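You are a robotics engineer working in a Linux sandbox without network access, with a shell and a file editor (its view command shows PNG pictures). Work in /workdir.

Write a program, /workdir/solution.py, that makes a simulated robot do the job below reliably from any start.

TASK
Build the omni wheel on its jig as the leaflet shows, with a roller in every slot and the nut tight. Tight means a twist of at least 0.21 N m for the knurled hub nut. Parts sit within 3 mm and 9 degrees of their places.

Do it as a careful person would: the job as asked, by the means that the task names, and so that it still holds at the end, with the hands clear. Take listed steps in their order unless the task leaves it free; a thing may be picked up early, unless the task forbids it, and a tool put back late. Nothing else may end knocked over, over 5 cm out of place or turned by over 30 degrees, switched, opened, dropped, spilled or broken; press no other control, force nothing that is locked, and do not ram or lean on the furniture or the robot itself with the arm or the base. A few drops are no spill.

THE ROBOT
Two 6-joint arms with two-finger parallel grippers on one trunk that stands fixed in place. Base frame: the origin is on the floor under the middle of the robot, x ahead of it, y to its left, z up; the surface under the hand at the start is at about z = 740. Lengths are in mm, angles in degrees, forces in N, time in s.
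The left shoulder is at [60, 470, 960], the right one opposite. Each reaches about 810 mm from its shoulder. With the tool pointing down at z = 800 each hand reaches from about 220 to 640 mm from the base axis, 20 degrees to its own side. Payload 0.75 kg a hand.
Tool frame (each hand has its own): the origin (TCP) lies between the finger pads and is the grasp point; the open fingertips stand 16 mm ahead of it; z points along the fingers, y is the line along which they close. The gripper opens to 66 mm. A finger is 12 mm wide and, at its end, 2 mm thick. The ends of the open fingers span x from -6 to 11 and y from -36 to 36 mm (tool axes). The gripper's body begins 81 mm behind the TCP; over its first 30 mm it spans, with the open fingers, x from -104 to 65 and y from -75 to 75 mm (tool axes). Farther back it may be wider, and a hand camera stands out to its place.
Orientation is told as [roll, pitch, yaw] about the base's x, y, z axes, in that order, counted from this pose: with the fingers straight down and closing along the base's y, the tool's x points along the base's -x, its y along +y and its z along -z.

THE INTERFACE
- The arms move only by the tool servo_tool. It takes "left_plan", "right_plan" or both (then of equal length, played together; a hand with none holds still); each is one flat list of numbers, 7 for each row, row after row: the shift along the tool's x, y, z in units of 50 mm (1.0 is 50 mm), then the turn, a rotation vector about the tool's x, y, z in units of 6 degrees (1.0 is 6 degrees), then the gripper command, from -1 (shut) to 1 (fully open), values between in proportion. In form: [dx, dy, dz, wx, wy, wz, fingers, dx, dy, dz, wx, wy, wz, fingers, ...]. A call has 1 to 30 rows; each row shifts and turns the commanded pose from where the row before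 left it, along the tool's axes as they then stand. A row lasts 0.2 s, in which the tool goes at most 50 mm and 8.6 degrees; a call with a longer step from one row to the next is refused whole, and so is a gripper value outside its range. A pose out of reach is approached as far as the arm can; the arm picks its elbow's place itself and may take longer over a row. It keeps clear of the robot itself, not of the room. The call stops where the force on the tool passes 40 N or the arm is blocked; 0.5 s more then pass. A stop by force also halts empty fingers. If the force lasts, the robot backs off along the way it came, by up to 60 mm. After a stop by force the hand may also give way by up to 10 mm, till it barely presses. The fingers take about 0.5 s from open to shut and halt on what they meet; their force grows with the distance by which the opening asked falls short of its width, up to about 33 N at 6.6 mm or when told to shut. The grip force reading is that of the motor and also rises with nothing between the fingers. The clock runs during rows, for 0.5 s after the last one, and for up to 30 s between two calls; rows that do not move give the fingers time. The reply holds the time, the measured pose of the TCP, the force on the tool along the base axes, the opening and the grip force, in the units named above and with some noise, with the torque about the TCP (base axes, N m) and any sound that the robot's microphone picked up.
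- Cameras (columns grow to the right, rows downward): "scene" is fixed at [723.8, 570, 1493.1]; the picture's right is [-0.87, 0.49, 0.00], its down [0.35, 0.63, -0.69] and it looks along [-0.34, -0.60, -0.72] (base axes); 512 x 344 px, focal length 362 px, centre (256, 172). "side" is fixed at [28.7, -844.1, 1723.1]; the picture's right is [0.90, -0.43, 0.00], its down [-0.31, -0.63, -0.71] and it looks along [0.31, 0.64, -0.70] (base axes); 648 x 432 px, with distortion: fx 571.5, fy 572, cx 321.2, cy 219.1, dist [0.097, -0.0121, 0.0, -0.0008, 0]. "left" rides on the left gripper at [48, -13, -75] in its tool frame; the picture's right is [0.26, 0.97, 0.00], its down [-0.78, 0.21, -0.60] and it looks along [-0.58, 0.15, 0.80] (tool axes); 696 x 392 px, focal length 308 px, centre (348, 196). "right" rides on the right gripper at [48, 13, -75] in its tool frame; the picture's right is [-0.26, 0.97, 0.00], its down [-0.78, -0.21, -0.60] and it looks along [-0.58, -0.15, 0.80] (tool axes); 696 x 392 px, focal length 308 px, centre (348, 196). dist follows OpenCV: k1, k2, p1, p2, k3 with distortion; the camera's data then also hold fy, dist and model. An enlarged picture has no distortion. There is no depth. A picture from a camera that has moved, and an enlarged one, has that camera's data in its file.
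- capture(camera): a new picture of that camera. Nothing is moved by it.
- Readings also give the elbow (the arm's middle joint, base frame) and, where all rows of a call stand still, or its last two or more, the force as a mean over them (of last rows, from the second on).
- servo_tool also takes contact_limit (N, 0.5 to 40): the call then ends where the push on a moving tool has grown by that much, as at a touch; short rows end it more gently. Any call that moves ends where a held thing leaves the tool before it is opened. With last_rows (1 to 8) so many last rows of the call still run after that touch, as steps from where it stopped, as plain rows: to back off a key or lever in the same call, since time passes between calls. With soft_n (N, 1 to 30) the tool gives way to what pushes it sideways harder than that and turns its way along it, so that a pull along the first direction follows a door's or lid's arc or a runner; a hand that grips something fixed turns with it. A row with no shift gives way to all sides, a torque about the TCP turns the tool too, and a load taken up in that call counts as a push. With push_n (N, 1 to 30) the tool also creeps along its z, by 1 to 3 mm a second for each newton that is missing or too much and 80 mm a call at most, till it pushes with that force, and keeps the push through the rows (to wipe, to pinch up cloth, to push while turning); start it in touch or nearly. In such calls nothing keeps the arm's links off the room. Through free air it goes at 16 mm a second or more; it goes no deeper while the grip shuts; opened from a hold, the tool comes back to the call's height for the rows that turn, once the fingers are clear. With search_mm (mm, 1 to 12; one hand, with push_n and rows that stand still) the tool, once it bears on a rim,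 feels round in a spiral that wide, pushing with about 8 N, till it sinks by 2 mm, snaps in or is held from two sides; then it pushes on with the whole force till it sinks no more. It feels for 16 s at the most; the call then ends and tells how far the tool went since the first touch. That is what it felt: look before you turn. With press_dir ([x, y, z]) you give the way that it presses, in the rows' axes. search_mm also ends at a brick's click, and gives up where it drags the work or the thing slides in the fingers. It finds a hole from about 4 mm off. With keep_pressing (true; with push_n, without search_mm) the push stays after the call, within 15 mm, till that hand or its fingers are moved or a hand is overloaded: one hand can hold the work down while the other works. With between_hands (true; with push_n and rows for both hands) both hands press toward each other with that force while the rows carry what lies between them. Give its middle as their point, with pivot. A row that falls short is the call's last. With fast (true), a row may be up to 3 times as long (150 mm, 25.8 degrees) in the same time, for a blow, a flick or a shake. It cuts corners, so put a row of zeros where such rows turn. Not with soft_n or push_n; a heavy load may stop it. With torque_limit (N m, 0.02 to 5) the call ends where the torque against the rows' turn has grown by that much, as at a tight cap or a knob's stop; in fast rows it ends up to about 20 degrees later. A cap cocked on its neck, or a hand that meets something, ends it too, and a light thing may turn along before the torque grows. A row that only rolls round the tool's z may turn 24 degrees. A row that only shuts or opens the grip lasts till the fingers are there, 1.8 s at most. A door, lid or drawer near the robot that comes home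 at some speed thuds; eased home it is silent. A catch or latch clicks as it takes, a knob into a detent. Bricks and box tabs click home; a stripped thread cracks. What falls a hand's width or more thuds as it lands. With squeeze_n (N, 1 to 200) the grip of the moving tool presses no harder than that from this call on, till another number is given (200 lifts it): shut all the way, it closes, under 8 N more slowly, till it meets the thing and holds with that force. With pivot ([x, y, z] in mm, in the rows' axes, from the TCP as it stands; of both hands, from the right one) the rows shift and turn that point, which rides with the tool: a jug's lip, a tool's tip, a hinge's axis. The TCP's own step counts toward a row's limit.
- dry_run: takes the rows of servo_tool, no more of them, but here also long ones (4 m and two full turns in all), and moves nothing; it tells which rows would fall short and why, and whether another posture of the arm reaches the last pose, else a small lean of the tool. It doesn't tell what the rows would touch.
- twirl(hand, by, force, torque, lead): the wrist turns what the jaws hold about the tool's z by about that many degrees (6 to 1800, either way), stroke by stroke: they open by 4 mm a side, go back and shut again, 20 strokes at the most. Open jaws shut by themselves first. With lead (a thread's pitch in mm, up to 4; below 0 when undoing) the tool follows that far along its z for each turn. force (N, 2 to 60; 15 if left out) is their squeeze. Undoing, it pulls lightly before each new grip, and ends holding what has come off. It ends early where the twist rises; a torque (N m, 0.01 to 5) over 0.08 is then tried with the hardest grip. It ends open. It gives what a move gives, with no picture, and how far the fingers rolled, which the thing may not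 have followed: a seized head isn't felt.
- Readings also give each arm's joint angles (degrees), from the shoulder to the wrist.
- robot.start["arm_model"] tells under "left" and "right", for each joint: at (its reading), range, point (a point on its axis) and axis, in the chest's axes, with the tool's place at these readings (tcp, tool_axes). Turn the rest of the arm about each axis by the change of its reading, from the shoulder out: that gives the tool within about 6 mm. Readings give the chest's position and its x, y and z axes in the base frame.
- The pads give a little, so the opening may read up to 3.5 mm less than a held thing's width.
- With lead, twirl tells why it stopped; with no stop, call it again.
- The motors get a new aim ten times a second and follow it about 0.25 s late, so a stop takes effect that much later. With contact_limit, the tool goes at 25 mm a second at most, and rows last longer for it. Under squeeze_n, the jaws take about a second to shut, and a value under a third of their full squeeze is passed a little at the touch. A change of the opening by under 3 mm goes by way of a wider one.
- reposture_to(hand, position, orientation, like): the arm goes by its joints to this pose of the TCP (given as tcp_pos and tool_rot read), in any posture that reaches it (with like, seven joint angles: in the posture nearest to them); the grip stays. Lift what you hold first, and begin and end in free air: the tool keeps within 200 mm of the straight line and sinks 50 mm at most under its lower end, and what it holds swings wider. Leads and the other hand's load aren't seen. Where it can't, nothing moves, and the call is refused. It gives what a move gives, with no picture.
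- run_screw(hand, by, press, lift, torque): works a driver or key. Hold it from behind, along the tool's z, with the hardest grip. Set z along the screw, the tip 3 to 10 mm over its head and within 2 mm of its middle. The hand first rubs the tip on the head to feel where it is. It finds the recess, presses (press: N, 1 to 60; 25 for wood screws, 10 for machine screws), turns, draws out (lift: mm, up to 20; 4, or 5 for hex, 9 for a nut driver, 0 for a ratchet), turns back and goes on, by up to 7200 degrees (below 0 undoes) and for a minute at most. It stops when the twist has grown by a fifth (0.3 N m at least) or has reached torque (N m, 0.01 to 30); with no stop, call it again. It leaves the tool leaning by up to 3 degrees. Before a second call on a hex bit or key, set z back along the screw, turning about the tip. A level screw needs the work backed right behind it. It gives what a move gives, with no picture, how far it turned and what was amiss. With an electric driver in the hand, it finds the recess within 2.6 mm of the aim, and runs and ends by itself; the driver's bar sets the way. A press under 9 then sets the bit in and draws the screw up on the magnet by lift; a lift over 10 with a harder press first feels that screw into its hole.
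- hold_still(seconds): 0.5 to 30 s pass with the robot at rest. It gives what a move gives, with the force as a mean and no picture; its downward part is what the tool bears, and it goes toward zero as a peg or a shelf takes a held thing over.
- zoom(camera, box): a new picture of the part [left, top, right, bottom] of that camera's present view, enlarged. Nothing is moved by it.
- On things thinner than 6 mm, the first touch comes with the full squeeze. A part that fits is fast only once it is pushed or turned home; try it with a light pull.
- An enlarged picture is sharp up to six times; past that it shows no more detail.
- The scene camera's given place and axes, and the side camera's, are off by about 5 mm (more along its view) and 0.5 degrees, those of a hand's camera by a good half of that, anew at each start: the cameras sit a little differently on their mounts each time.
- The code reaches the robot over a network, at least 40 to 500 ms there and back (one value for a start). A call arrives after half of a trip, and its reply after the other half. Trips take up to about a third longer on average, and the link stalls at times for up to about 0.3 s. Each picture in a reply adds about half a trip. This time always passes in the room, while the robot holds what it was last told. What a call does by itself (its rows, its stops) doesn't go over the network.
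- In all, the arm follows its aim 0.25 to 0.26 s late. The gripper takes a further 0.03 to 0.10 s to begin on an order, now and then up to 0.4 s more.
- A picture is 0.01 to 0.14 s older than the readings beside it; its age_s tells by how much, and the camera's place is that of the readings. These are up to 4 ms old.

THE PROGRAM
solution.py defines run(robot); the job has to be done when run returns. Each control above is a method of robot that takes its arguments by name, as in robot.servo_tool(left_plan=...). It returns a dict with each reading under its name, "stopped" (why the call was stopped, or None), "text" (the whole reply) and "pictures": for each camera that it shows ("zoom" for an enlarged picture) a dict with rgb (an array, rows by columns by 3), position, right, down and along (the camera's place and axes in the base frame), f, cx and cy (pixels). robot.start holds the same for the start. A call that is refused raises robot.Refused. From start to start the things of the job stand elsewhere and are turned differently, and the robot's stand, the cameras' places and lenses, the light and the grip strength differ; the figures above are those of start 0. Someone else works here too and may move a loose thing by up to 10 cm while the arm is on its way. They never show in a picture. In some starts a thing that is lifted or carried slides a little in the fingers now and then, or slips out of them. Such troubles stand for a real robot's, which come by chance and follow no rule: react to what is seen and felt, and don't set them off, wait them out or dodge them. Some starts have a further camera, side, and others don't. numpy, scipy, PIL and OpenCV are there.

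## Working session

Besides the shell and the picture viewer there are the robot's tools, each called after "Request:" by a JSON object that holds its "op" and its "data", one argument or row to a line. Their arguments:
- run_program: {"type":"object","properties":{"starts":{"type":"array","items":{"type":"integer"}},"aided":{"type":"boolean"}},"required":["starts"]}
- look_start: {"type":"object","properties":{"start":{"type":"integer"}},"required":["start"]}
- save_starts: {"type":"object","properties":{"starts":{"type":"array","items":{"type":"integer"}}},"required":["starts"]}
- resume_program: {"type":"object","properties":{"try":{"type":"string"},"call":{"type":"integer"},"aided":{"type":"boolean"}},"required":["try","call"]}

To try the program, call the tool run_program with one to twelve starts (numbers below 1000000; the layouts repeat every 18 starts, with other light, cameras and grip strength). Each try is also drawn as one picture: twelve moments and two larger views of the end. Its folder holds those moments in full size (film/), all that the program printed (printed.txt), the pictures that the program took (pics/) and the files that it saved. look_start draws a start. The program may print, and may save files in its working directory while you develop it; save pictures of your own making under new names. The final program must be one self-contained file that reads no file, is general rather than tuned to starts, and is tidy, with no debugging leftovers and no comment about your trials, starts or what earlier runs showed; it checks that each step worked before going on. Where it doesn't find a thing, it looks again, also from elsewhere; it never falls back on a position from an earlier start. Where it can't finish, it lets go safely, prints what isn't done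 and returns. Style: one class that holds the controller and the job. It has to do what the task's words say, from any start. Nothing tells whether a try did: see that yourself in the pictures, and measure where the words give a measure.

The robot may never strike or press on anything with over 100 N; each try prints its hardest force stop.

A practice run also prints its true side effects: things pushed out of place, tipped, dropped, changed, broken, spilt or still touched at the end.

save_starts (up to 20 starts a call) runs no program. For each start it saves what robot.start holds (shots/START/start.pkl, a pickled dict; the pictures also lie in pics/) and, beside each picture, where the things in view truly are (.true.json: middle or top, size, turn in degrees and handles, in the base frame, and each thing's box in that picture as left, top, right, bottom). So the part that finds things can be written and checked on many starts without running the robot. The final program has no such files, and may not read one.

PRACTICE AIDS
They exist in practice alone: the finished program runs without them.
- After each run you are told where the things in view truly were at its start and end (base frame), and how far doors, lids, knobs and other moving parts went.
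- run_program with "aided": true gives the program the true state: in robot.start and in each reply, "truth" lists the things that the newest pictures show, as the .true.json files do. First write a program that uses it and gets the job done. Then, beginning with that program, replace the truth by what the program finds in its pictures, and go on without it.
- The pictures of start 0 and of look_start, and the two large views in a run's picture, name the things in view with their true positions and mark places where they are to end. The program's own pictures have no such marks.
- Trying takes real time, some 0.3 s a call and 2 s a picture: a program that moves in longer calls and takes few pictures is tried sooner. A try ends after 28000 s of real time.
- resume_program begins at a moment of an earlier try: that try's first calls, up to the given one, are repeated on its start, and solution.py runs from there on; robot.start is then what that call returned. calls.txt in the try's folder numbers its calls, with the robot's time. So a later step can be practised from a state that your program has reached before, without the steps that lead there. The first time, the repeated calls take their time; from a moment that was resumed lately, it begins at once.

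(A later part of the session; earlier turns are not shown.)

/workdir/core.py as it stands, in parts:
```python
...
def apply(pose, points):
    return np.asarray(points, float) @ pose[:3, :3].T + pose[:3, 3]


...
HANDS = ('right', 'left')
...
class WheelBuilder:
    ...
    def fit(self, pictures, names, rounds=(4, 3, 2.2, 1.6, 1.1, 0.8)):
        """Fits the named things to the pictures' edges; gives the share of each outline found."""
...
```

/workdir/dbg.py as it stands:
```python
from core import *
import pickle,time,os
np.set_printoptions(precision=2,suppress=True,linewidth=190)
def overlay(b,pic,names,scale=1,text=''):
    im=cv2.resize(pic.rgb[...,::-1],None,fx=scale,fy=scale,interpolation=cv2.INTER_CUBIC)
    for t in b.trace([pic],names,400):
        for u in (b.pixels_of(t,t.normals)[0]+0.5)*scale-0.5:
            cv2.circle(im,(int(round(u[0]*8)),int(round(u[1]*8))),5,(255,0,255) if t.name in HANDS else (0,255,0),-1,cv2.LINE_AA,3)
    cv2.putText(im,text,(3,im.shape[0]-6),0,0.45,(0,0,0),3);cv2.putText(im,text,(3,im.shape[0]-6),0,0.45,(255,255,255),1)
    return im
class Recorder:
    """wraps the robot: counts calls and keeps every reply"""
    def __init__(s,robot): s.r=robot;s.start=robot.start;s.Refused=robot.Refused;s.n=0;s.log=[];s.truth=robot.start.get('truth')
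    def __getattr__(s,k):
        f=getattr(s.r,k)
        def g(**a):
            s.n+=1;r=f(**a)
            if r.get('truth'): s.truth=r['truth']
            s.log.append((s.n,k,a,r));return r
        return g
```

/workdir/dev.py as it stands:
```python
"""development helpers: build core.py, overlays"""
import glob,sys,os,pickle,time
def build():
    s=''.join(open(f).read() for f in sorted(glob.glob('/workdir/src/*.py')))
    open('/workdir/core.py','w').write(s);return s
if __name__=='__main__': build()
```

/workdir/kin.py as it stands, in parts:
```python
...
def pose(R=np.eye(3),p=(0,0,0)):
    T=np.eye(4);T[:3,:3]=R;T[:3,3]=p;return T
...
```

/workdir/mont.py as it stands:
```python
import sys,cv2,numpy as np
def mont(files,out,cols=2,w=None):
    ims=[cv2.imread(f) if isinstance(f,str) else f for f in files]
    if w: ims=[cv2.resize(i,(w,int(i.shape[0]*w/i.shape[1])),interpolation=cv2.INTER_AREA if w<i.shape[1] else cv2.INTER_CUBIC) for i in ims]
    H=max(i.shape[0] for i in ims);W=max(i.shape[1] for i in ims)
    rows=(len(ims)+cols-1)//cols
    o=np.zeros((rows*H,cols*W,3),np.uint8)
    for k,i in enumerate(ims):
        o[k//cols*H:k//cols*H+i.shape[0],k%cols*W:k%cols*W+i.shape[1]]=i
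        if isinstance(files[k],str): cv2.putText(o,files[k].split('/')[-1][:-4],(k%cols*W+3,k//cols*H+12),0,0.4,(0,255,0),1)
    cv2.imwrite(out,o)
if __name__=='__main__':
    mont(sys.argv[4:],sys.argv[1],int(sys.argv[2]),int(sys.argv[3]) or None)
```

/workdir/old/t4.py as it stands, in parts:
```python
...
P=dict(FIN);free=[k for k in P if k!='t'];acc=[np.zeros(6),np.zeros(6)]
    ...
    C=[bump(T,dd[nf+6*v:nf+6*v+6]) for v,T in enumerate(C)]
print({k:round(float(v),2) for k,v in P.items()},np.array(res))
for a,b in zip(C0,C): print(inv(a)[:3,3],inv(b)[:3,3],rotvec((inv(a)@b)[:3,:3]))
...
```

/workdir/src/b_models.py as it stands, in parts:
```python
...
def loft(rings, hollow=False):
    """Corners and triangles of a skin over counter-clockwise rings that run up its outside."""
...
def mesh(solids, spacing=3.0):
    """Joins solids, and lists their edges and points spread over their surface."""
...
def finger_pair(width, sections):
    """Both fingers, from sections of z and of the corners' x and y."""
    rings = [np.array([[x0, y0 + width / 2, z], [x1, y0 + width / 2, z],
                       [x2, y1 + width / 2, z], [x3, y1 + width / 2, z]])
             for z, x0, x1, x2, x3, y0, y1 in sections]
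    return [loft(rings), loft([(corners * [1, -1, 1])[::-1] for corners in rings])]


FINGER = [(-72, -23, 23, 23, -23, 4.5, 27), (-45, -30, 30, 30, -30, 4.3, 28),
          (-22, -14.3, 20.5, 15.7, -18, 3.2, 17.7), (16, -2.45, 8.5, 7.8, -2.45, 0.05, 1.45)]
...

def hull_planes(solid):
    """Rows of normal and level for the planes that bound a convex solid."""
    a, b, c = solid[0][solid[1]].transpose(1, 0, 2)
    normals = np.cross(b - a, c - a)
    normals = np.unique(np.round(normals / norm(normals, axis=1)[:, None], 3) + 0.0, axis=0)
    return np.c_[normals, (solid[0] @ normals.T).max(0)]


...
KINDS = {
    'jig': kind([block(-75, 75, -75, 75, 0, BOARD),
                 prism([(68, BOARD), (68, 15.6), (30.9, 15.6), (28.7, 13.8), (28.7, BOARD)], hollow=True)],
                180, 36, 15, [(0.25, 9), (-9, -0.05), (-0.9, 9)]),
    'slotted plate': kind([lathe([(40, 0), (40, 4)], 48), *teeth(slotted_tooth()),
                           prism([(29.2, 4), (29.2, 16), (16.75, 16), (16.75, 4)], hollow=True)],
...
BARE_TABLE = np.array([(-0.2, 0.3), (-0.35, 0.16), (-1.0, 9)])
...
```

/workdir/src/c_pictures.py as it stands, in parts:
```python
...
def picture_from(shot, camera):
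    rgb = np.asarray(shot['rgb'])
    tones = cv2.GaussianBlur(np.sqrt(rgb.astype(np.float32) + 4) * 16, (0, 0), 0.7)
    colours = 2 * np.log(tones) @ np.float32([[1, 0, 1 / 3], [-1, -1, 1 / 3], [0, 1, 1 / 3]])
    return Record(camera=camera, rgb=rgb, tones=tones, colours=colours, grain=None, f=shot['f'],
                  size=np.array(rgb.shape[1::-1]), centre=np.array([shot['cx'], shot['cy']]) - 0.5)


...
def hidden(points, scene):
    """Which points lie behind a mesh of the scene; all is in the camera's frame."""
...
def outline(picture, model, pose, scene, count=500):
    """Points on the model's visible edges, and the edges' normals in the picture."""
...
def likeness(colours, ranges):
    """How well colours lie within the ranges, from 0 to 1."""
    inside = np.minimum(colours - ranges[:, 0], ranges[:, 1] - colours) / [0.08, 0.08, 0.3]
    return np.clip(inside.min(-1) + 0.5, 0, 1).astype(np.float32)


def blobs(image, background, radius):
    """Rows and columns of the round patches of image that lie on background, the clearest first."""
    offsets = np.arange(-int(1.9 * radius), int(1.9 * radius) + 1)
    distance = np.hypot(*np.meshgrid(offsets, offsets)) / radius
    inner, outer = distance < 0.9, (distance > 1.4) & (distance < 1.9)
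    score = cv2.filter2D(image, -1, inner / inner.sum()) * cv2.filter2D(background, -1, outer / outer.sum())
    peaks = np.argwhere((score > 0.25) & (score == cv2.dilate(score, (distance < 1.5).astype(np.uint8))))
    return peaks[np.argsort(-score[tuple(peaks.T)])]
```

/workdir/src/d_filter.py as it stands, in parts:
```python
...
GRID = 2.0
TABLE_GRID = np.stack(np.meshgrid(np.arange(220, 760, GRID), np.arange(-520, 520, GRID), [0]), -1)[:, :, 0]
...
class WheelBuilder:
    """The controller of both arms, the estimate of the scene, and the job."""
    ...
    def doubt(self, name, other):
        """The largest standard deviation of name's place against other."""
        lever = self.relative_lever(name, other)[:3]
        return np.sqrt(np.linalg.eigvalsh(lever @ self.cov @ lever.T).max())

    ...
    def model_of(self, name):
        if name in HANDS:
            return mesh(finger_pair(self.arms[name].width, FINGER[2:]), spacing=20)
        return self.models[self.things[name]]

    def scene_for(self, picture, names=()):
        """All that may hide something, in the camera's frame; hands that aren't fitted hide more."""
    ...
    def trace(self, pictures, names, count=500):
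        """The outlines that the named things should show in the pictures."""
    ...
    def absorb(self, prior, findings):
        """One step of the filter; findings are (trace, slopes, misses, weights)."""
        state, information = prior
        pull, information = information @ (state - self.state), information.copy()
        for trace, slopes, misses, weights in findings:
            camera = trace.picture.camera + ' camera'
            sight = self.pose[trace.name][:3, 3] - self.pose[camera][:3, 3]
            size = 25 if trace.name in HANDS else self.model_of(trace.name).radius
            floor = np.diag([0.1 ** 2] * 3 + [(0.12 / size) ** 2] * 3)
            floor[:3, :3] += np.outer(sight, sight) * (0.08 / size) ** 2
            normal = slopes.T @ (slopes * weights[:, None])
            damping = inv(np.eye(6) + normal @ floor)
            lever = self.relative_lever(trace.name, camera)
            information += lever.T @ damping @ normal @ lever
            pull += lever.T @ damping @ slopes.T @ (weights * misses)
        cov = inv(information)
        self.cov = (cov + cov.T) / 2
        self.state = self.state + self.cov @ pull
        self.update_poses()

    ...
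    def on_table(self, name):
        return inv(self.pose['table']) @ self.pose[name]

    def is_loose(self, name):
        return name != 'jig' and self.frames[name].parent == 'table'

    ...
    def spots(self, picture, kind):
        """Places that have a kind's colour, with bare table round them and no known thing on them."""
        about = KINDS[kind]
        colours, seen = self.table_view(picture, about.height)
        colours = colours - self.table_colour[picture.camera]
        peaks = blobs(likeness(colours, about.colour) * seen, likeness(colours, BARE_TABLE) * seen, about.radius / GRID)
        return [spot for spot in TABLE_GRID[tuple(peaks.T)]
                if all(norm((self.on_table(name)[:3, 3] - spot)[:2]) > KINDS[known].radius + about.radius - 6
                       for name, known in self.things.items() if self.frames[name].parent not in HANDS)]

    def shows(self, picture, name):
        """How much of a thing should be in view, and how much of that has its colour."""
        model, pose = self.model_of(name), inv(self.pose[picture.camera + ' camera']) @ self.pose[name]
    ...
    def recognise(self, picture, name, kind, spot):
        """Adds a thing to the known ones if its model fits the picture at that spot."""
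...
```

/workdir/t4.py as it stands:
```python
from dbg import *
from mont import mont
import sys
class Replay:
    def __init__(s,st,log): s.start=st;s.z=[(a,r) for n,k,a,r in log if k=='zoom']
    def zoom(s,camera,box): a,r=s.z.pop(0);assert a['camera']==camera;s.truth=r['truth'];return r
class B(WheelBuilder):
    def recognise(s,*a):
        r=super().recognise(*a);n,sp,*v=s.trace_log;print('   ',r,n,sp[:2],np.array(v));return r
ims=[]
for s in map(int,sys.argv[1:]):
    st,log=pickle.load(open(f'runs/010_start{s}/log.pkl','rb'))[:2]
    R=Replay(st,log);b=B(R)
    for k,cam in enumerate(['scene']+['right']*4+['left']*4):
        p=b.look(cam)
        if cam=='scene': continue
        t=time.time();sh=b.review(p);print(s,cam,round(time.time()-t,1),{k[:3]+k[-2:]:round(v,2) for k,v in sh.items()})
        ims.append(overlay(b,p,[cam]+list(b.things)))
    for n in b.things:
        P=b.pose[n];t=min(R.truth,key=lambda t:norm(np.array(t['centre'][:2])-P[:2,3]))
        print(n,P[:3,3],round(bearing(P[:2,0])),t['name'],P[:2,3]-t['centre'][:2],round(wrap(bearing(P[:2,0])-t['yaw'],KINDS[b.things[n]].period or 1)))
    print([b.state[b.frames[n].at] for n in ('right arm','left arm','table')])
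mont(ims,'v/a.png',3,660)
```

View /workdir/v/a.png

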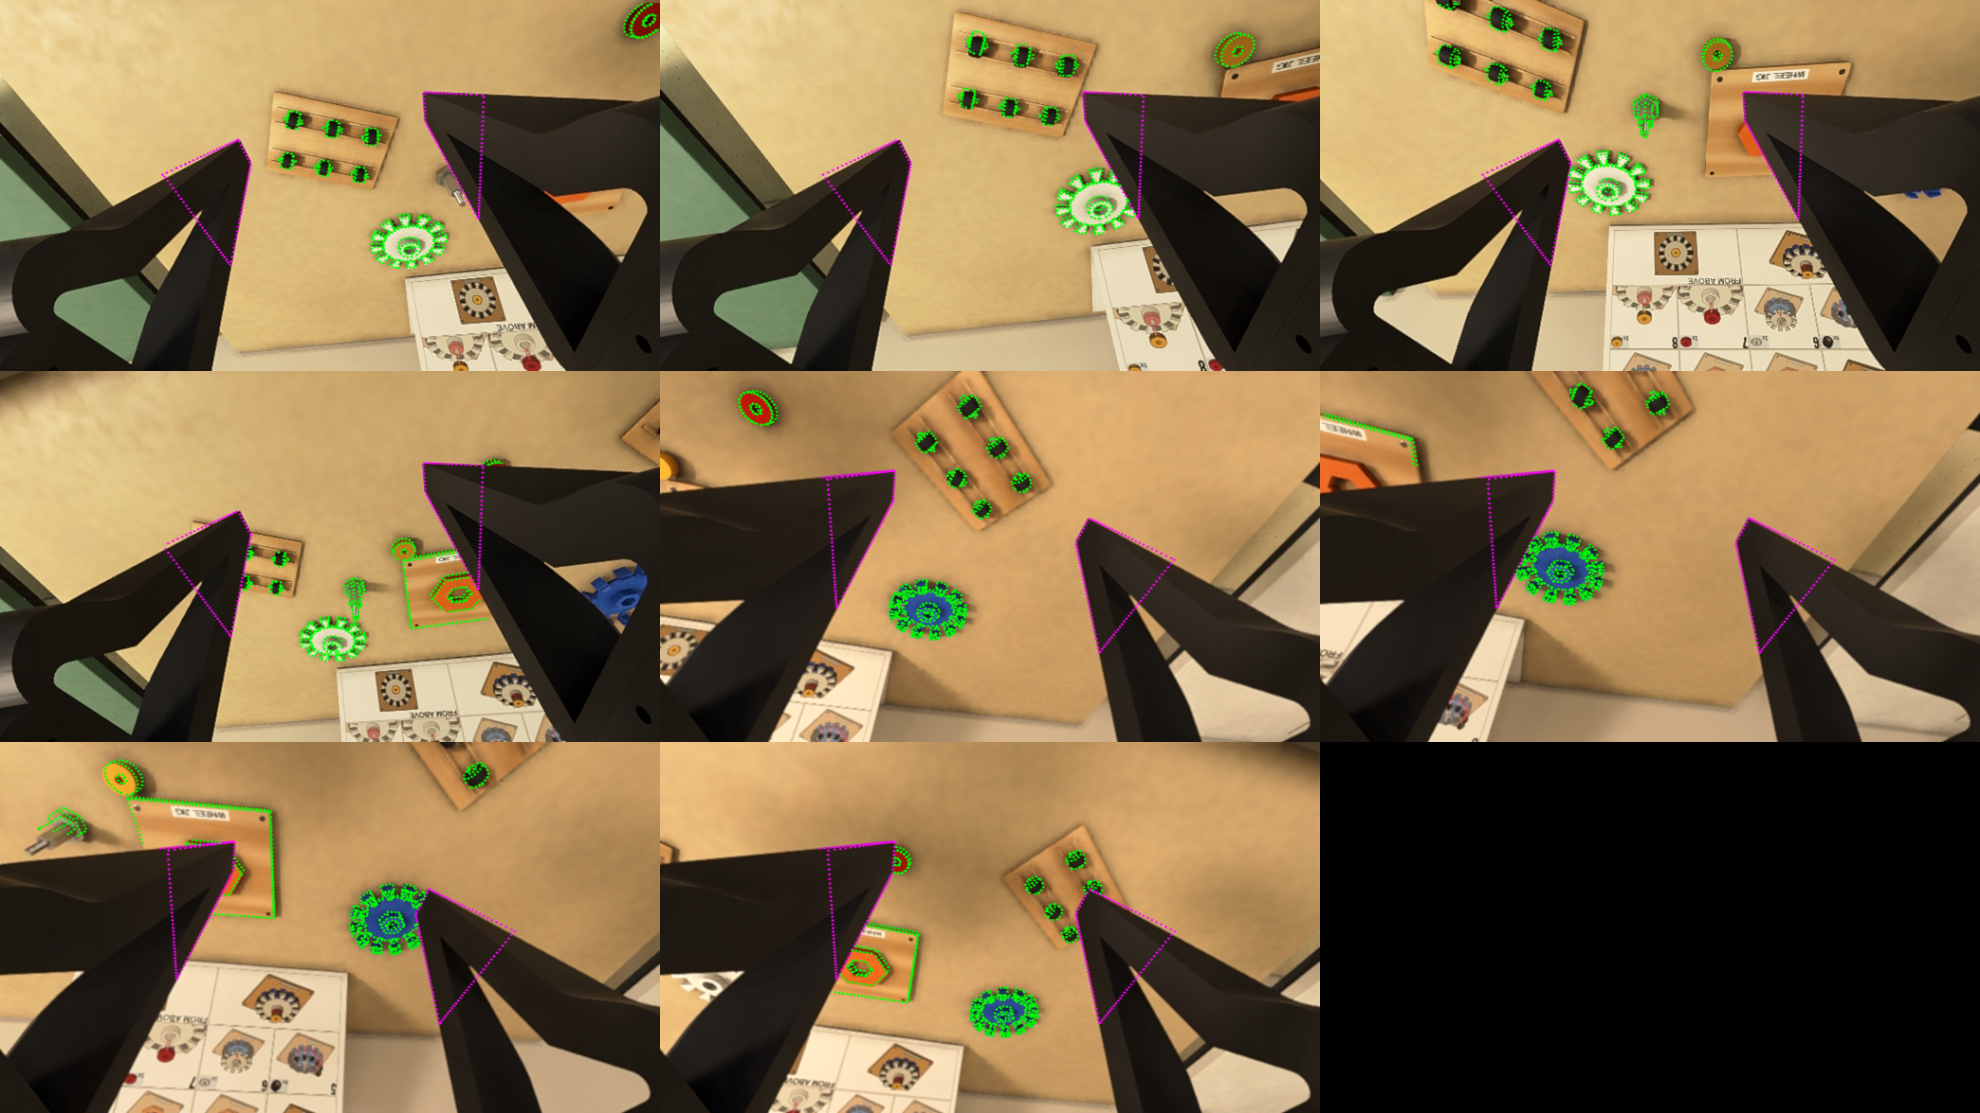

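```bash
cd /workdir && cat > t5.py <<'EOF'
from dbg import *
from mont import mont
import json
from PIL import Image
def load(run,n):
    j=json.load(open(f'runs/{run}/pics/{n}.json'));return j
print(load('005_start0','003_zoom'))
print(open('runs/005_start0/calls.txt').read()[:1500])
EOF
python3 t5.py; ls runs/005_start0 runs/006_start0 runs/004_start0; cat shapefit.py | head -70
```

```text
{'position': [295.7, 73.2, 1097.7], 'right': [-0.2528, 0.9673, 0.0219], 'down': [0.7826, 0.1911, 0.5925], 'along': [0.5689, 0.167, -0.8053], 'f': 308.1, 'cx': 348.0, 'cy': 196.0, 'age_s': 0.039}
1 0.8 s servo_tool
2 1.6 s servo_tool
3 1.8 s zoom
4 2.9 s servo_tool
5 3.7 s servo_tool
6 3.9 s zoom
7 4.9 s servo_tool
8 5.8 s servo_tool
9 5.9 s zoom
10 6.9 s servo_tool
11 7.8 s servo_tool
12 7.9 s zoom
13 9.1 s servo_tool
14 9.9 s servo_tool
15 10.8 s servo_tool
16 10.9 s zoom
17 12.0 s servo_tool
18 12.8 s servo_tool
19 12.9 s zoom
20 14.0 s servo_tool
21 14.8 s servo_tool
22 14.9 s zoom
23 15.9 s servo_tool
24 16.8 s servo_tool
25 16.9 s zoom
26 18.1 s servo_tool
27 21.4 s servo_tool
28 21.5 s zoom
29 21.6 s zoom
30 21.8 s zoom
31 22.0 s zoom
32 24.3 s servo_tool
33 24.5 s capture
34 25.7 s servo_tool
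35 25.9 s capture
36 26.0 s zoom
37 26.2 s zoom
38 26.4 s zoom
39 28.9 s servo_tool
40 31.5 s servo_tool
41 31.6 s capture
42 31.7 s zoom
43 33.5 s servo_tool
44 33.5 s capture
45 33.8 s zoom
46 35.9 s servo_tool
47 36.0 s zoom
48 38.6 s servo_tool
49 38.8 s zoom
50 39.0 s zoom
51 41.0 s servo_tool
52 41.2 s zoom
53 41.3 s zoom
54 41.5 s zoom
55 41.7 s zoom

runs/004_start0:
calls.txt
film
film.png
pics
printed.txt
solution.py

runs/005_start0:
calls.txt
film
film.png
pics
printed.txt
solution.py

runs/006_start0:
calls.txt
film
film.png
log.pkl
pics
printed.txt
solution.py
from parts import *
from mont import mont
np.set_printoptions(precision=2,suppress=True,linewidth=170)
def at(x,y,yaw,z=740): return pose(rz(yaw),[x,y,z])
def bump(T,d): return T@pose(turn(d[3:]),d[:3])
def darkmask(pic):
    r=cv2.GaussianBlur(pic.rgb,(0,0),1).astype(int)
    m=((r.max(2)<85)&(r[...,2]<=r[...,0]+3)&(r[...,0]-r[...,2]<40)).astype(np.uint8)
    m=cv2.morphologyEx(m,cv2.MORPH_OPEN,np.ones((9,9)))
    n,l,st,c=cv2.connectedComponentsWithStats(m);o=np.zeros_like(m)
    for i in range(1,n):
        x,y,w,h,a=st[i]
        if a>1500 and (x==0 or x+w==pic.w or y+h==pic.h): o[l==i]=1
    return cv2.dilate(o,np.ones((11,11)))
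def coarse(pic,m,T,yaws=(0,),R=90):
    O=orient_maps(pic,2.0);best=None
    for y in yaws:
      for sc in (0.96,1,1.04):
        U=T@pose(rz(y));U[:3,3]*=sc
        e,t,n=samples(pic,m,U,[(m,U)],8,-0.4)
        sh,s=best_shift(O,pic.px(apply(U,points(m,e,t))),n,R)
        if best is None or s>best[0]:
            U[:2,3]+=sh*U[2,3]/pic.f;best=(s,U,y)
    return best[1]
def shapefit(build,P,free,views,sched=(8,6,5,4,3,3,2,2,1.5,1.5,1,1,0.7,0.7,0.7),mask=True,fixrot=1e-2):
    P=dict(P);Ts=[T for _,T in views];pics=[p for p,_ in views]
    masks=[darkmask(p) if mask else np.zeros((p.h,p.w)) for p in pics]
    for it,sg in enumerate(sched):
        m=Mesh(build(P));dV=[(Mesh(build({**P,k:P[k]+1e-3})).V-m.V)/1e-3 for k in free]
        nf=len(free);n=nf+6*len(Ts);H=np.eye(n)*1e-1;H[:nf,:nf]=np.eye(nf)*(1e4 if it<2 else 0.3);b=np.zeros(n);res=[]
        for v,(pic,T) in enumerate(zip(pics,Ts)):
            e,t,nr=samples(pic,m,T,[(m,T)],3);X=points(m,e,t);uv=pic.px(apply(T,X))
            off,st=peaks(pic,uv,nr,int(3*sg+2))
            w=np.minimum(st,25)*np.exp(-off**2/2/(1.5*sg)**2);k=w.argmax(1);i=np.arange(len(k));r=off[i,k]
            W=w[i,k]/(w.sum(1)+3)/(1+(r/sg)**2)/sg**2*(masks[v][uv[:,1].astype(int),uv[:,0].astype(int)]==0)
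            J=np.zeros((len(r),n))
            for j in range(nf):
                D=dV[j][m.E[e,0]]*(1-t[:,None])+dV[j][m.E[e,1]]*t[:,None]
                J[:,j]=((pic.px(apply(T,X+D*1e-3))-uv)*nr).sum(1)/1e-3
            for j in range(6): J[:,nf+6*v+j]=((pic.px(apply(bump(T,np.eye(6)[j]*1e-3),X))-uv)*nr).sum(1)/1e-3
            H+=J.T@(J*W[:,None]);b+=J.T@(W*r);res.append(np.mean((np.abs(r)<1)&(st[i,k]>0)))
        d=np.linalg.solve(H,b)
        for j,k in enumerate(free): P[k]+=d[j]
        Ts=[bump(T,d[nf+6*v:nf+6*v+6]) for v,T in enumerate(Ts)]
    sd=np.sqrt(np.diag(np.linalg.inv(H)))
    print({k:round(float(v),3) for k,v in P.items()},'\n sd',sd[:nf],'\n inl',np.array(res))
    return P,Ts
def run(build,P,free,files,Tw,yaws=(0,),out='v/a.png',scale=1,**k):
    m=Mesh(build(P));views=[]
    for f in files:
        pic=Pic(load(f));views.append((pic,coarse(pic,m,inv(pic.T)@Tw,yaws)))
    P,Ts=shapefit(build,P,free,views,**k);m=Mesh(build(P))
    for (pic,_),T in zip(views,Ts):
        W=pic.T@T;print('  seen at',W[:3,3]-Tw[:3,3],rotvec(W[:3,:3]@Tw[:3,:3].T))
    mont([draw(p,[(m,T)],scale=scale,step=5) for (p,_),T in zip(views,Ts)],out,2 if scale==1 else 1)
    return P,Ts
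d='runs/004_start0/pics/';d2='runs/002_start0/pics/'
z=lambda *a:[d+'%03d_zoom.png'%i for i in a]
```

```bash
cd /workdir && cat runs/005_start0/solution.py | head -30; cat > t5.py <<'EOF'
from dbg import *
from mont import mont
import json
from PIL import Image
def load(run,n):
    j=json.load(open(f'runs/{run}/pics/{n}.json'));j['rgb']=np.array(Image.open(f'runs/{run}/pics/{n}.png').convert('RGB'));return j
class R: start=pickle.load(open('shots/0/start.pkl','rb'))
b=WheelBuilder(R);ims=[]
for h,ns in (('left',(3,6,10,13)),('right',(17,21,24,28))):
  for n,w in zip(ns,(65.9,40,20,0)):
    p=picture_from(load('005_start0','%03d_zoom'%n),h);b.arms[h].width=w
    print(b.fit([p],[h]),b.state[b.frames[h+' camera'].at])
    ims.append(overlay(b,p,[h],2)[100:600,300:1200])
mont(ims,'v/a.png',2)
EOF
python3 t5.py; grep -i width runs/005_start0/printed.txt | head
```

```text
import sys;sys.path.insert(0,'/workdir')
from kin import *
import time
def run(robot):
    s=Simple(robot)
    for h in SIGN:
        for g in (1,0.3,-0.4,-1):
            r=s.go(h,s.cmd[h],g);r=s.go(h,s.cmd[h],g)
            print(h,g,r[h+'_width'],r[h+'_grip_force'])
            robot.zoom(camera=h,box=[0,0,696,392])
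        s.go(h,s.cmd[h],1)
    def zoom(h,P,size,off=(0,0,0)):
        T=read_pose(s.r,h)@s.mount[h]
        c=apply(inv(T),np.array(P)+off);u=c[0]/c[2]*308+348;v=c[1]/c[2]*308+196;w=size/c[2]*308/2
        robot.zoom(camera=h,box=[int(max(0,u-w*1.77)),int(max(0,v-w)),int(min(696,u+w*1.77)),int(min(392,v+w))])
    def look(h,P,az,th,roll,dist,px=(360,90)):
        R=lean(az,th,roll);M=s.mount[h]
        d=np.array([(px[0]-348)/308,(px[1]-196)/308,1]);d=d/np.linalg.norm(d)*dist
        if h=='left': d[0]=-d[0]
        T=pose(R,np.array(P)-R@apply(M,d))
        q=ik(h,T)
        print(h,T[:3,3].round(),None if q is None else q.round())
        s.go(h,T)
    o=(-3,-2,7)
    look('left',[632,239,748],-22,30,0,175)
    zoom('left',[632,239,748],110,o)
    for a in (68,-112,158): zoom('left',[632+52*np.cos(np.radians(a)),239+52*np.sin(np.radians(a)),750],40,o)
    s.go('left',pose(lean(-10,20,0),[600,130,1000]))
    robot.capture(camera='left')
    s.go('left',pose(lean(-30,20,0),[600,110,1000]))
{'left': np.float64(0.5052631578947369)} [ 0.08  0.79  2.58 -0.01  0.07 -0.1 ]
{'left': np.float64(0.265625)} [ 0.15  0.74  2.64 -0.08  0.03 -0.14]
{'left': np.float64(0.48044692737430167)} [ 0.16  0.8   2.63 -0.04 -0.04 -0.22]
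{'left': np.float64(0.6129032258064516)} [ 0.08  0.85  2.63  0.01  0.01 -0.24]
{'right': np.float64(0.5980861244019139)} [-1.56 -1.61 -0.99 -0.02 -0.12  0.21]
{'right': np.float64(0.2575107296137339)} [-1.47 -1.42 -0.89  0.03 -0.16  0.18]
{'right': np.float64(0.6880733944954128)} [-1.36 -1.3  -0.89  0.11 -0.22  0.21]
{'right': np.float64(0.2159090909090909)} [-1.34 -1.31 -0.9   0.13 -0.23  0.21]
```

View /workdir/v/a.png

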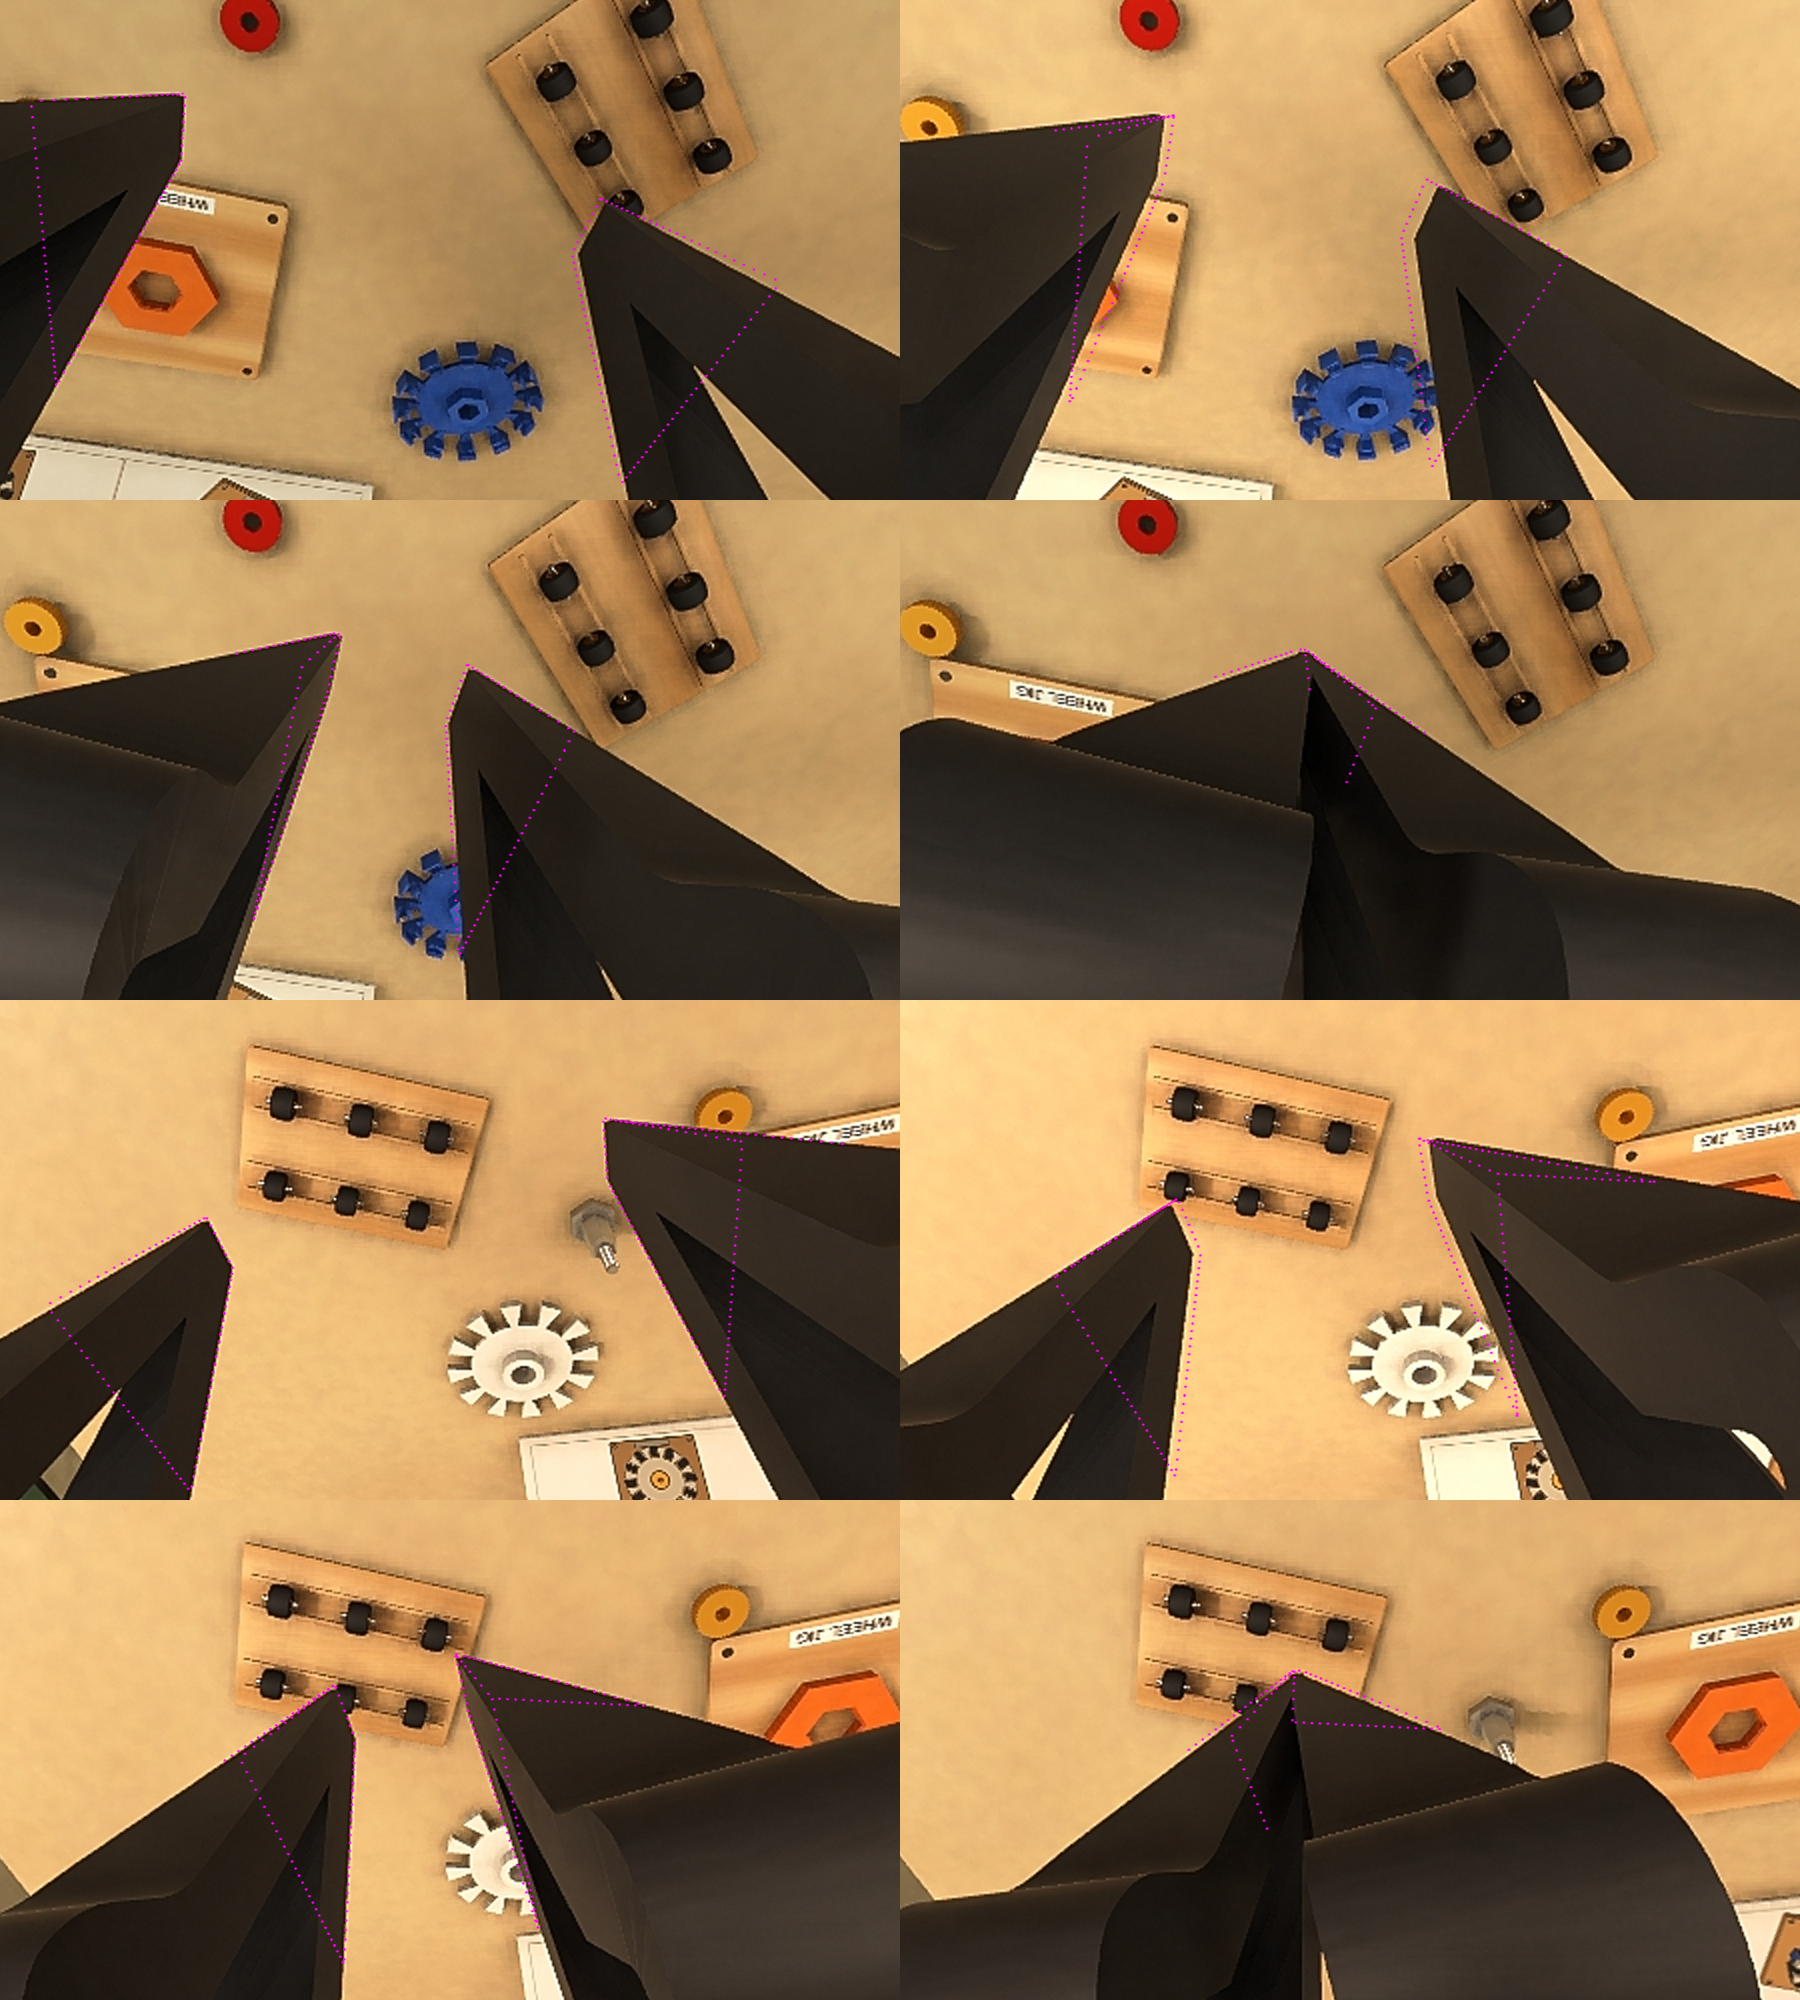

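```bash
cd /workdir && python3 - <<'EOF'
s=open('src/b_models.py').read()
s=s.replace('''def hull_planes''','''def pad_model(width):
    """The ends of the fingers, with only the edges of their pads for an outline."""
    model = mesh(finger_pair(width, FINGER[2:]), spacing=20)
    ends = model.corners[model.edges]
    kept = (model.edges % 4 < 2).all(1) & (ends[..., 2].max(1) > 0)
    model.edges, model.sides, model.sharp = model.edges[kept], model.sides[kept], model.sharp[kept]
    return model


def hull_planes''')
s=s.replace("return [loft(rings), loft([(corners * [1, -1, 1])[::-1] for corners in rings])]","return [loft(rings), loft([(corners * [1, -1, 1])[[1, 0, 3, 2]] for corners in rings])]")
open('src/b_models.py','w').write(s)
s=open('src/d_filter.py').read()
s=s.replace("return mesh(finger_pair(self.arms[name].width, FINGER[2:]), spacing=20)","return pad_model(self.arms[name].width)")
s=s.replace('''            floor = np.diag([0.1 ** 2] * 3 + [(0.12 / size) ** 2] * 3)
            floor[:3, :3] += np.outer(sight, sight) * (0.08 / size) ** 2
''','''            slack = np.hypot(0.1, 0.4 * norm(sight) / trace.picture.f)
            floor = np.diag([slack ** 2] * 3 + [(1.2 * slack / size) ** 2] * 3)
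            floor[:3, :3] += np.outer(sight, sight) * (slack / size) ** 2
''')
s=s.replace('''        colours = colours - self.table_colour[picture.camera]
        peaks = blobs(likeness(colours, about.colour) * seen, likeness(colours, BARE_TABLE) * seen, about.radius / GRID)
        return [spot for spot in TABLE_GRID[tuple(peaks.T)]
                if all(norm((self.on_table(name)[:3, 3] - spot)[:2]) > KINDS[known].radius + about.radius - 6
                       for name, known in self.things.items() if self.frames[name].parent not in HANDS)]
''','''        colours = colours - self.table_colour[picture.camera]
        peaks = blobs(likeness(colours, about.colour) * seen, likeness(colours, BARE_TABLE) * seen, about.radius / GRID)
        spots = TABLE_GRID[tuple(peaks.T)] + [0, 0, about.height]
        view = inv(self.pose[picture.camera + ' camera']) @ self.pose['table']
        return [spot for spot in spots[~hidden(apply(view, spots), self.scene_for(picture))]
                if all(norm((self.on_table(name)[:3, 3] - spot)[:2]) > KINDS[known].radius + about.radius - 6
                       for name, known in self.things.items() if self.is_loose(name))]
''')
open('src/d_filter.py','w').write(s)
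s=open('src/c_pictures.py').read()
s=s.replace("score = cv2.filter2D(image, -1, inner / inner.sum()) * cv2.filter2D(background, -1, outer / outer.sum())\n    peaks = np.argwhere((score > 0.25)","score = cv2.filter2D(image, -1, inner / inner.sum()) * cv2.filter2D(background, -1, outer / outer.sum()) ** 2\n    peaks = np.argwhere((score > 0.2)")
open('src/c_pictures.py','w').write(s)
s=open('t4.py').read()
s=s.replace("round(v,2)","round(float(v),2)").replace("print(n,P[:3,3]","print(n,round(b.doubt(n,None),1),round(b.doubt(n,'jig'),1),P[:3,3]")
s=s.replace("r=super().recognise(*a);n,sp,*v=s.trace_log;print('   ',r,n,sp[:2],np.array(v));return r","r=super().recognise(*a);n,sp,*v=s.trace_log\n        if not r: print('   ',r,n,sp[:2],np.array(v))\n        return r")
open('t4.py','w').write(s)
EOF
python3 dev.py && python3 t4.py 18 20
```

```text
    False hub [ 282. -458.] [0.02 0.99 0.79]
18 right 3.9 {'right': 0.81}
18 right 1.3 {'right': 0.85, 'spote': 0.81, 'hubub': 0.4, 'rol 1': 0.67, 'rol 2': 0.48, 'rol 3': 0.81, 'rol 4': 0.61, 'rol 5': 0.8, 'rol 6': 0.85}
    False roller 7 [ 534. -126.] [0.57 1.   0.13]
18 right 2.1 {'right': 0.86, 'spote': 0.64, 'hubub': 0.48, 'nutut': 0.57, 'rol 1': 0.63, 'rol 2': 0.68, 'rol 3': 0.48, 'rol 4': 0.47, 'rol 5': 0.17, 'rol 6': 0.36}
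    False roller 8 [ 428. -260.] [0.57 1.   0.3 ]
    False roller 8 [486. -44.] [0.47 0.96 0.18]
18 right 2.7 {'right': 0.85, 'spote': 0.84, 'hubub': 0.51, 'nutut': 1.0, 'rol 1': 0.43, 'rol 2': 0.47, 'rol 3': 0.43, 'rol 4': 0.37}
18 left 2.5 {'lefft': 0.74, 'nutut': 0.0, 'colar': 0.87}
18 left 0.3 {'lefft': 0.74, 'slote': 0.68, 'rol 8': 0.78, 'rol 9': 0.88, 'rol12': 0.51}
18 left 0.6 {'lefft': 0.72, 'jigig': 0.78, 'slote': 0.73, 'nutut': 0.44, 'rol 9': 0.86}
18 left 0.5 {'lefft': 0.75, 'jigig': 0.75, 'slote': 0.72, 'colar': 0.59, 'rol 9': 0.73, 'rol10': 0.7, 'rol11': 0.67, 'rol12': 0.57}
spoked plate 3.3 2.2 [ 658.51 -208.82  738.15] 15 spoked plate [10.51  6.18] -1
hub 3.4 2.9 [ 757.72 -219.89  738.37] 17 spoked plate [109.72  -4.89] 1
collar 3.0 1.4 [393.35  44.95 737.57] 0 clamp collar [6.35 6.95] 0
roller 1 3.6 2.5 [ 500.68 -259.23  753.3 ] 76 rubber roller [5.68 6.77] 12
roller 2 3.5 2.3 [ 450.23 -235.23  752.43] 75 rubber roller [5.23 5.77] 11
roller 3 3.6 2.8 [ 480.46 -303.56  752.7 ] 63 rubber roller [6.46 5.44] -1
roller 4 3.6 2.6 [ 428.41 -278.81  752.9 ] 68 rubber roller [4.41 6.19] 4
roller 5 3.7 3.0 [ 405.47 -320.77  754.03] 58 rubber roller [2.47 7.23] -6
roller 6 3.8 3.2 [ 458.25 -346.37  753.74] 61 rubber roller [4.25 5.63] -3
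nut 3.1 1.3 [478.91 -64.19 737.75] 0 hexagon hub [-51.09  86.81] 0
jig 3.1 0.0 [575.33   8.91 737.98] 91 hexagon hub [ 45.33 159.91] -28
roller 7 4.0 3.6 [ 477.04 -288.17  753.78] 114 rubber roller [ 3.04 20.83] 50
slotted plate 3.3 1.7 [636.08 252.87 738.14] 34 slotted plate [ 4.08 13.87] 1
roller 8 3.6 2.4 [393.51 322.58 753.15] 46 rubber roller [0.51 8.58] -4
roller 9 3.4 2.0 [437.91 287.41 753.1 ] 51 rubber roller [0.91 9.41] 1
roller 10 3.4 2.0 [378.04 212.09 753.2 ] 53 rubber roller [3.04 8.09] 3
roller 11 3.5 2.4 [363.95 284.5  753.31] 47 rubber roller [0.95 7.5 ] -3
roller 12 3.4 2.0 [408.16 250.35 753.51] 75 rubber roller [2.16 9.35] 25
[array([ 0.12,  0.9 , -0.61, -0.47,  0.94, -0.95]), array([ 1.28, -0.22,  0.51,  0.05,  1.21,  0.49]), array([-0.  , -0.  , -2.19,  0.01, -0.13, -0.  ])]
    False roller 7 [ 424. -152.] [0.5  0.57 0.76]
20 right 5.0 {'right': 0.53}
    False nut [ 506. -100.] [0.35 1.   0.37]
    False roller 7 [ 496. -198.] [0.47 0.68 0.8 ]
    False roller 7 [490. -74.] [0.65 1.   0.16]
20 right 1.6 {'right': 0.54, 'spote': 0.88, 'rol 1': 0.85, 'rol 3': 0.82, 'rol 4': 0.82, 'rol 5': 0.76, 'rol 6': 0.73}
    False roller 7 [758. -14.] [0.53 1.   0.26]
    False roller 7 [758. -54.] [0.63 1.   0.24]
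    False roller 7 [742. -24.] [0.67 1.   0.22]
20 right 2.0 {'right': 0.66, 'spote': 0.89, 'rol 1': 0.94, 'rol 3': 0.67, 'rol 5': 0.67, 'rol 6': 0.76}
    False jig [556.   0.] [0.93 0.61 0.19]
    False roller 7 [370.  -4.] [0.43 0.55 0.76]
    False roller 7 [744. -24.] [0.5  1.   0.17]
    False roller 7 [744. -46.] [0.63 1.   0.21]
20 right 2.9 {'right': 0.58, 'spote': 0.89, 'hubub': 0.82, 'nutut': 0.8, 'rol 1': 0.77, 'rol 2': 0.67, 'rol 3': 0.6}
20 left 3.3 {'lefft': 0.88, 'hubub': 0.86}
20 left 0.4 {'lefft': 0.86, 'slote': 0.53, 'rol 7': 0.67, 'rol 8': 0.69, 'rol 9': 0.94, 'rol10': 0.84, 'rol11': 0.94, 'rol12': 0.94}
    False jig [558.  22.] [0.83 0.67 0.1 ]
20 left 2.5 {'lefft': 0.83, 'slote': 0.59, 'nutut': 0.75, 'rol 9': 0.79, 'rol10': 0.83, 'rol11': 0.75, 'rol12': 0.75}
20 left 2.4 {'lefft': 0.86, 'slote': 0.63, 'colar': 0.74, 'rol 7': 0.77, 'rol 8': 0.47, 'rol 9': 0.67, 'rol11': 0.73, 'rol12': 0.67}
spoked plate 3.2 3.4 [ 633.02 -174.38  741.23] 24 spoked plate [-9.98  9.62] 0
hub 3.0 2.1 [429.91 -24.3  741.69] 39 hexagon hub [-11.09   6.7 ] -1
roller 1 3.3 3.9 [ 434.08 -229.1   757.74] 109 rubber roller [-8.92  5.9 ] -4
roller 2 3.5 4.5 [ 383.29 -252.52  757.38] 104 rubber roller [-7.71  4.48] -9
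roller 3 3.4 4.4 [ 452.92 -272.32  757.5 ] 3 rubber roller [-8.08  6.68] 70
roller 4 3.6 4.8 [ 402.6  -295.61  756.99] 129 rubber roller [-7.4   5.39] 16
roller 5 3.5 5.3 [ 421.63 -339.07  757.19] 128 rubber roller [-7.37  5.93] 15
roller 6 3.5 4.9 [ 472.66 -316.43  757.12] 58 rubber roller [-7.34  6.57] -55
nut 3.1 2.2 [ 521.81 -106.09  741.46] 0 hexagon hub [ 80.81 -75.09] 0
slotted plate 3.2 3.0 [615.4  223.73 741.72] 1 slotted plate [-15.6    6.73] 25
collar 3.0 2.0 [404.74  35.53 741.79] 0 clamp collar [-10.26   5.53] 0
roller 7 3.3 3.4 [391.02 224.48 758.4 ] 74 rubber roller [-9.98  2.48] 3
roller 8 3.4 3.8 [405.9  269.4  758.34] 16 rubber roller [-10.1   2.4] -55
roller 9 3.4 3.8 [473.51 296.43 758.4 ] 77 rubber roller [-10.49   1.43] 6
roller 10 3.4 4.2 [421.4  314.39 758.38] 74 rubber roller [-9.6   1.39] 3
roller 11 3.3 2.9 [443.54 206.86 757.69] 71 rubber roller [-10.46   2.86] 0
roller 12 3.3 3.4 [458.61 251.82 757.59] 73 rubber roller [-10.39   2.82] 2
jig 3.1 0.0 [554.29   5.96 741.55] 90 hexagon hub [113.29  36.96] -10
[array([ 1.41,  0.78,  0.42, -2.94, -0.67,  0.56]), array([-0.33,  0.19, -0.02,  0.52,  1.36, -0.69]), array([ 0.  , -0.  ,  1.62,  0.07,  0.08, -0.  ])]
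```

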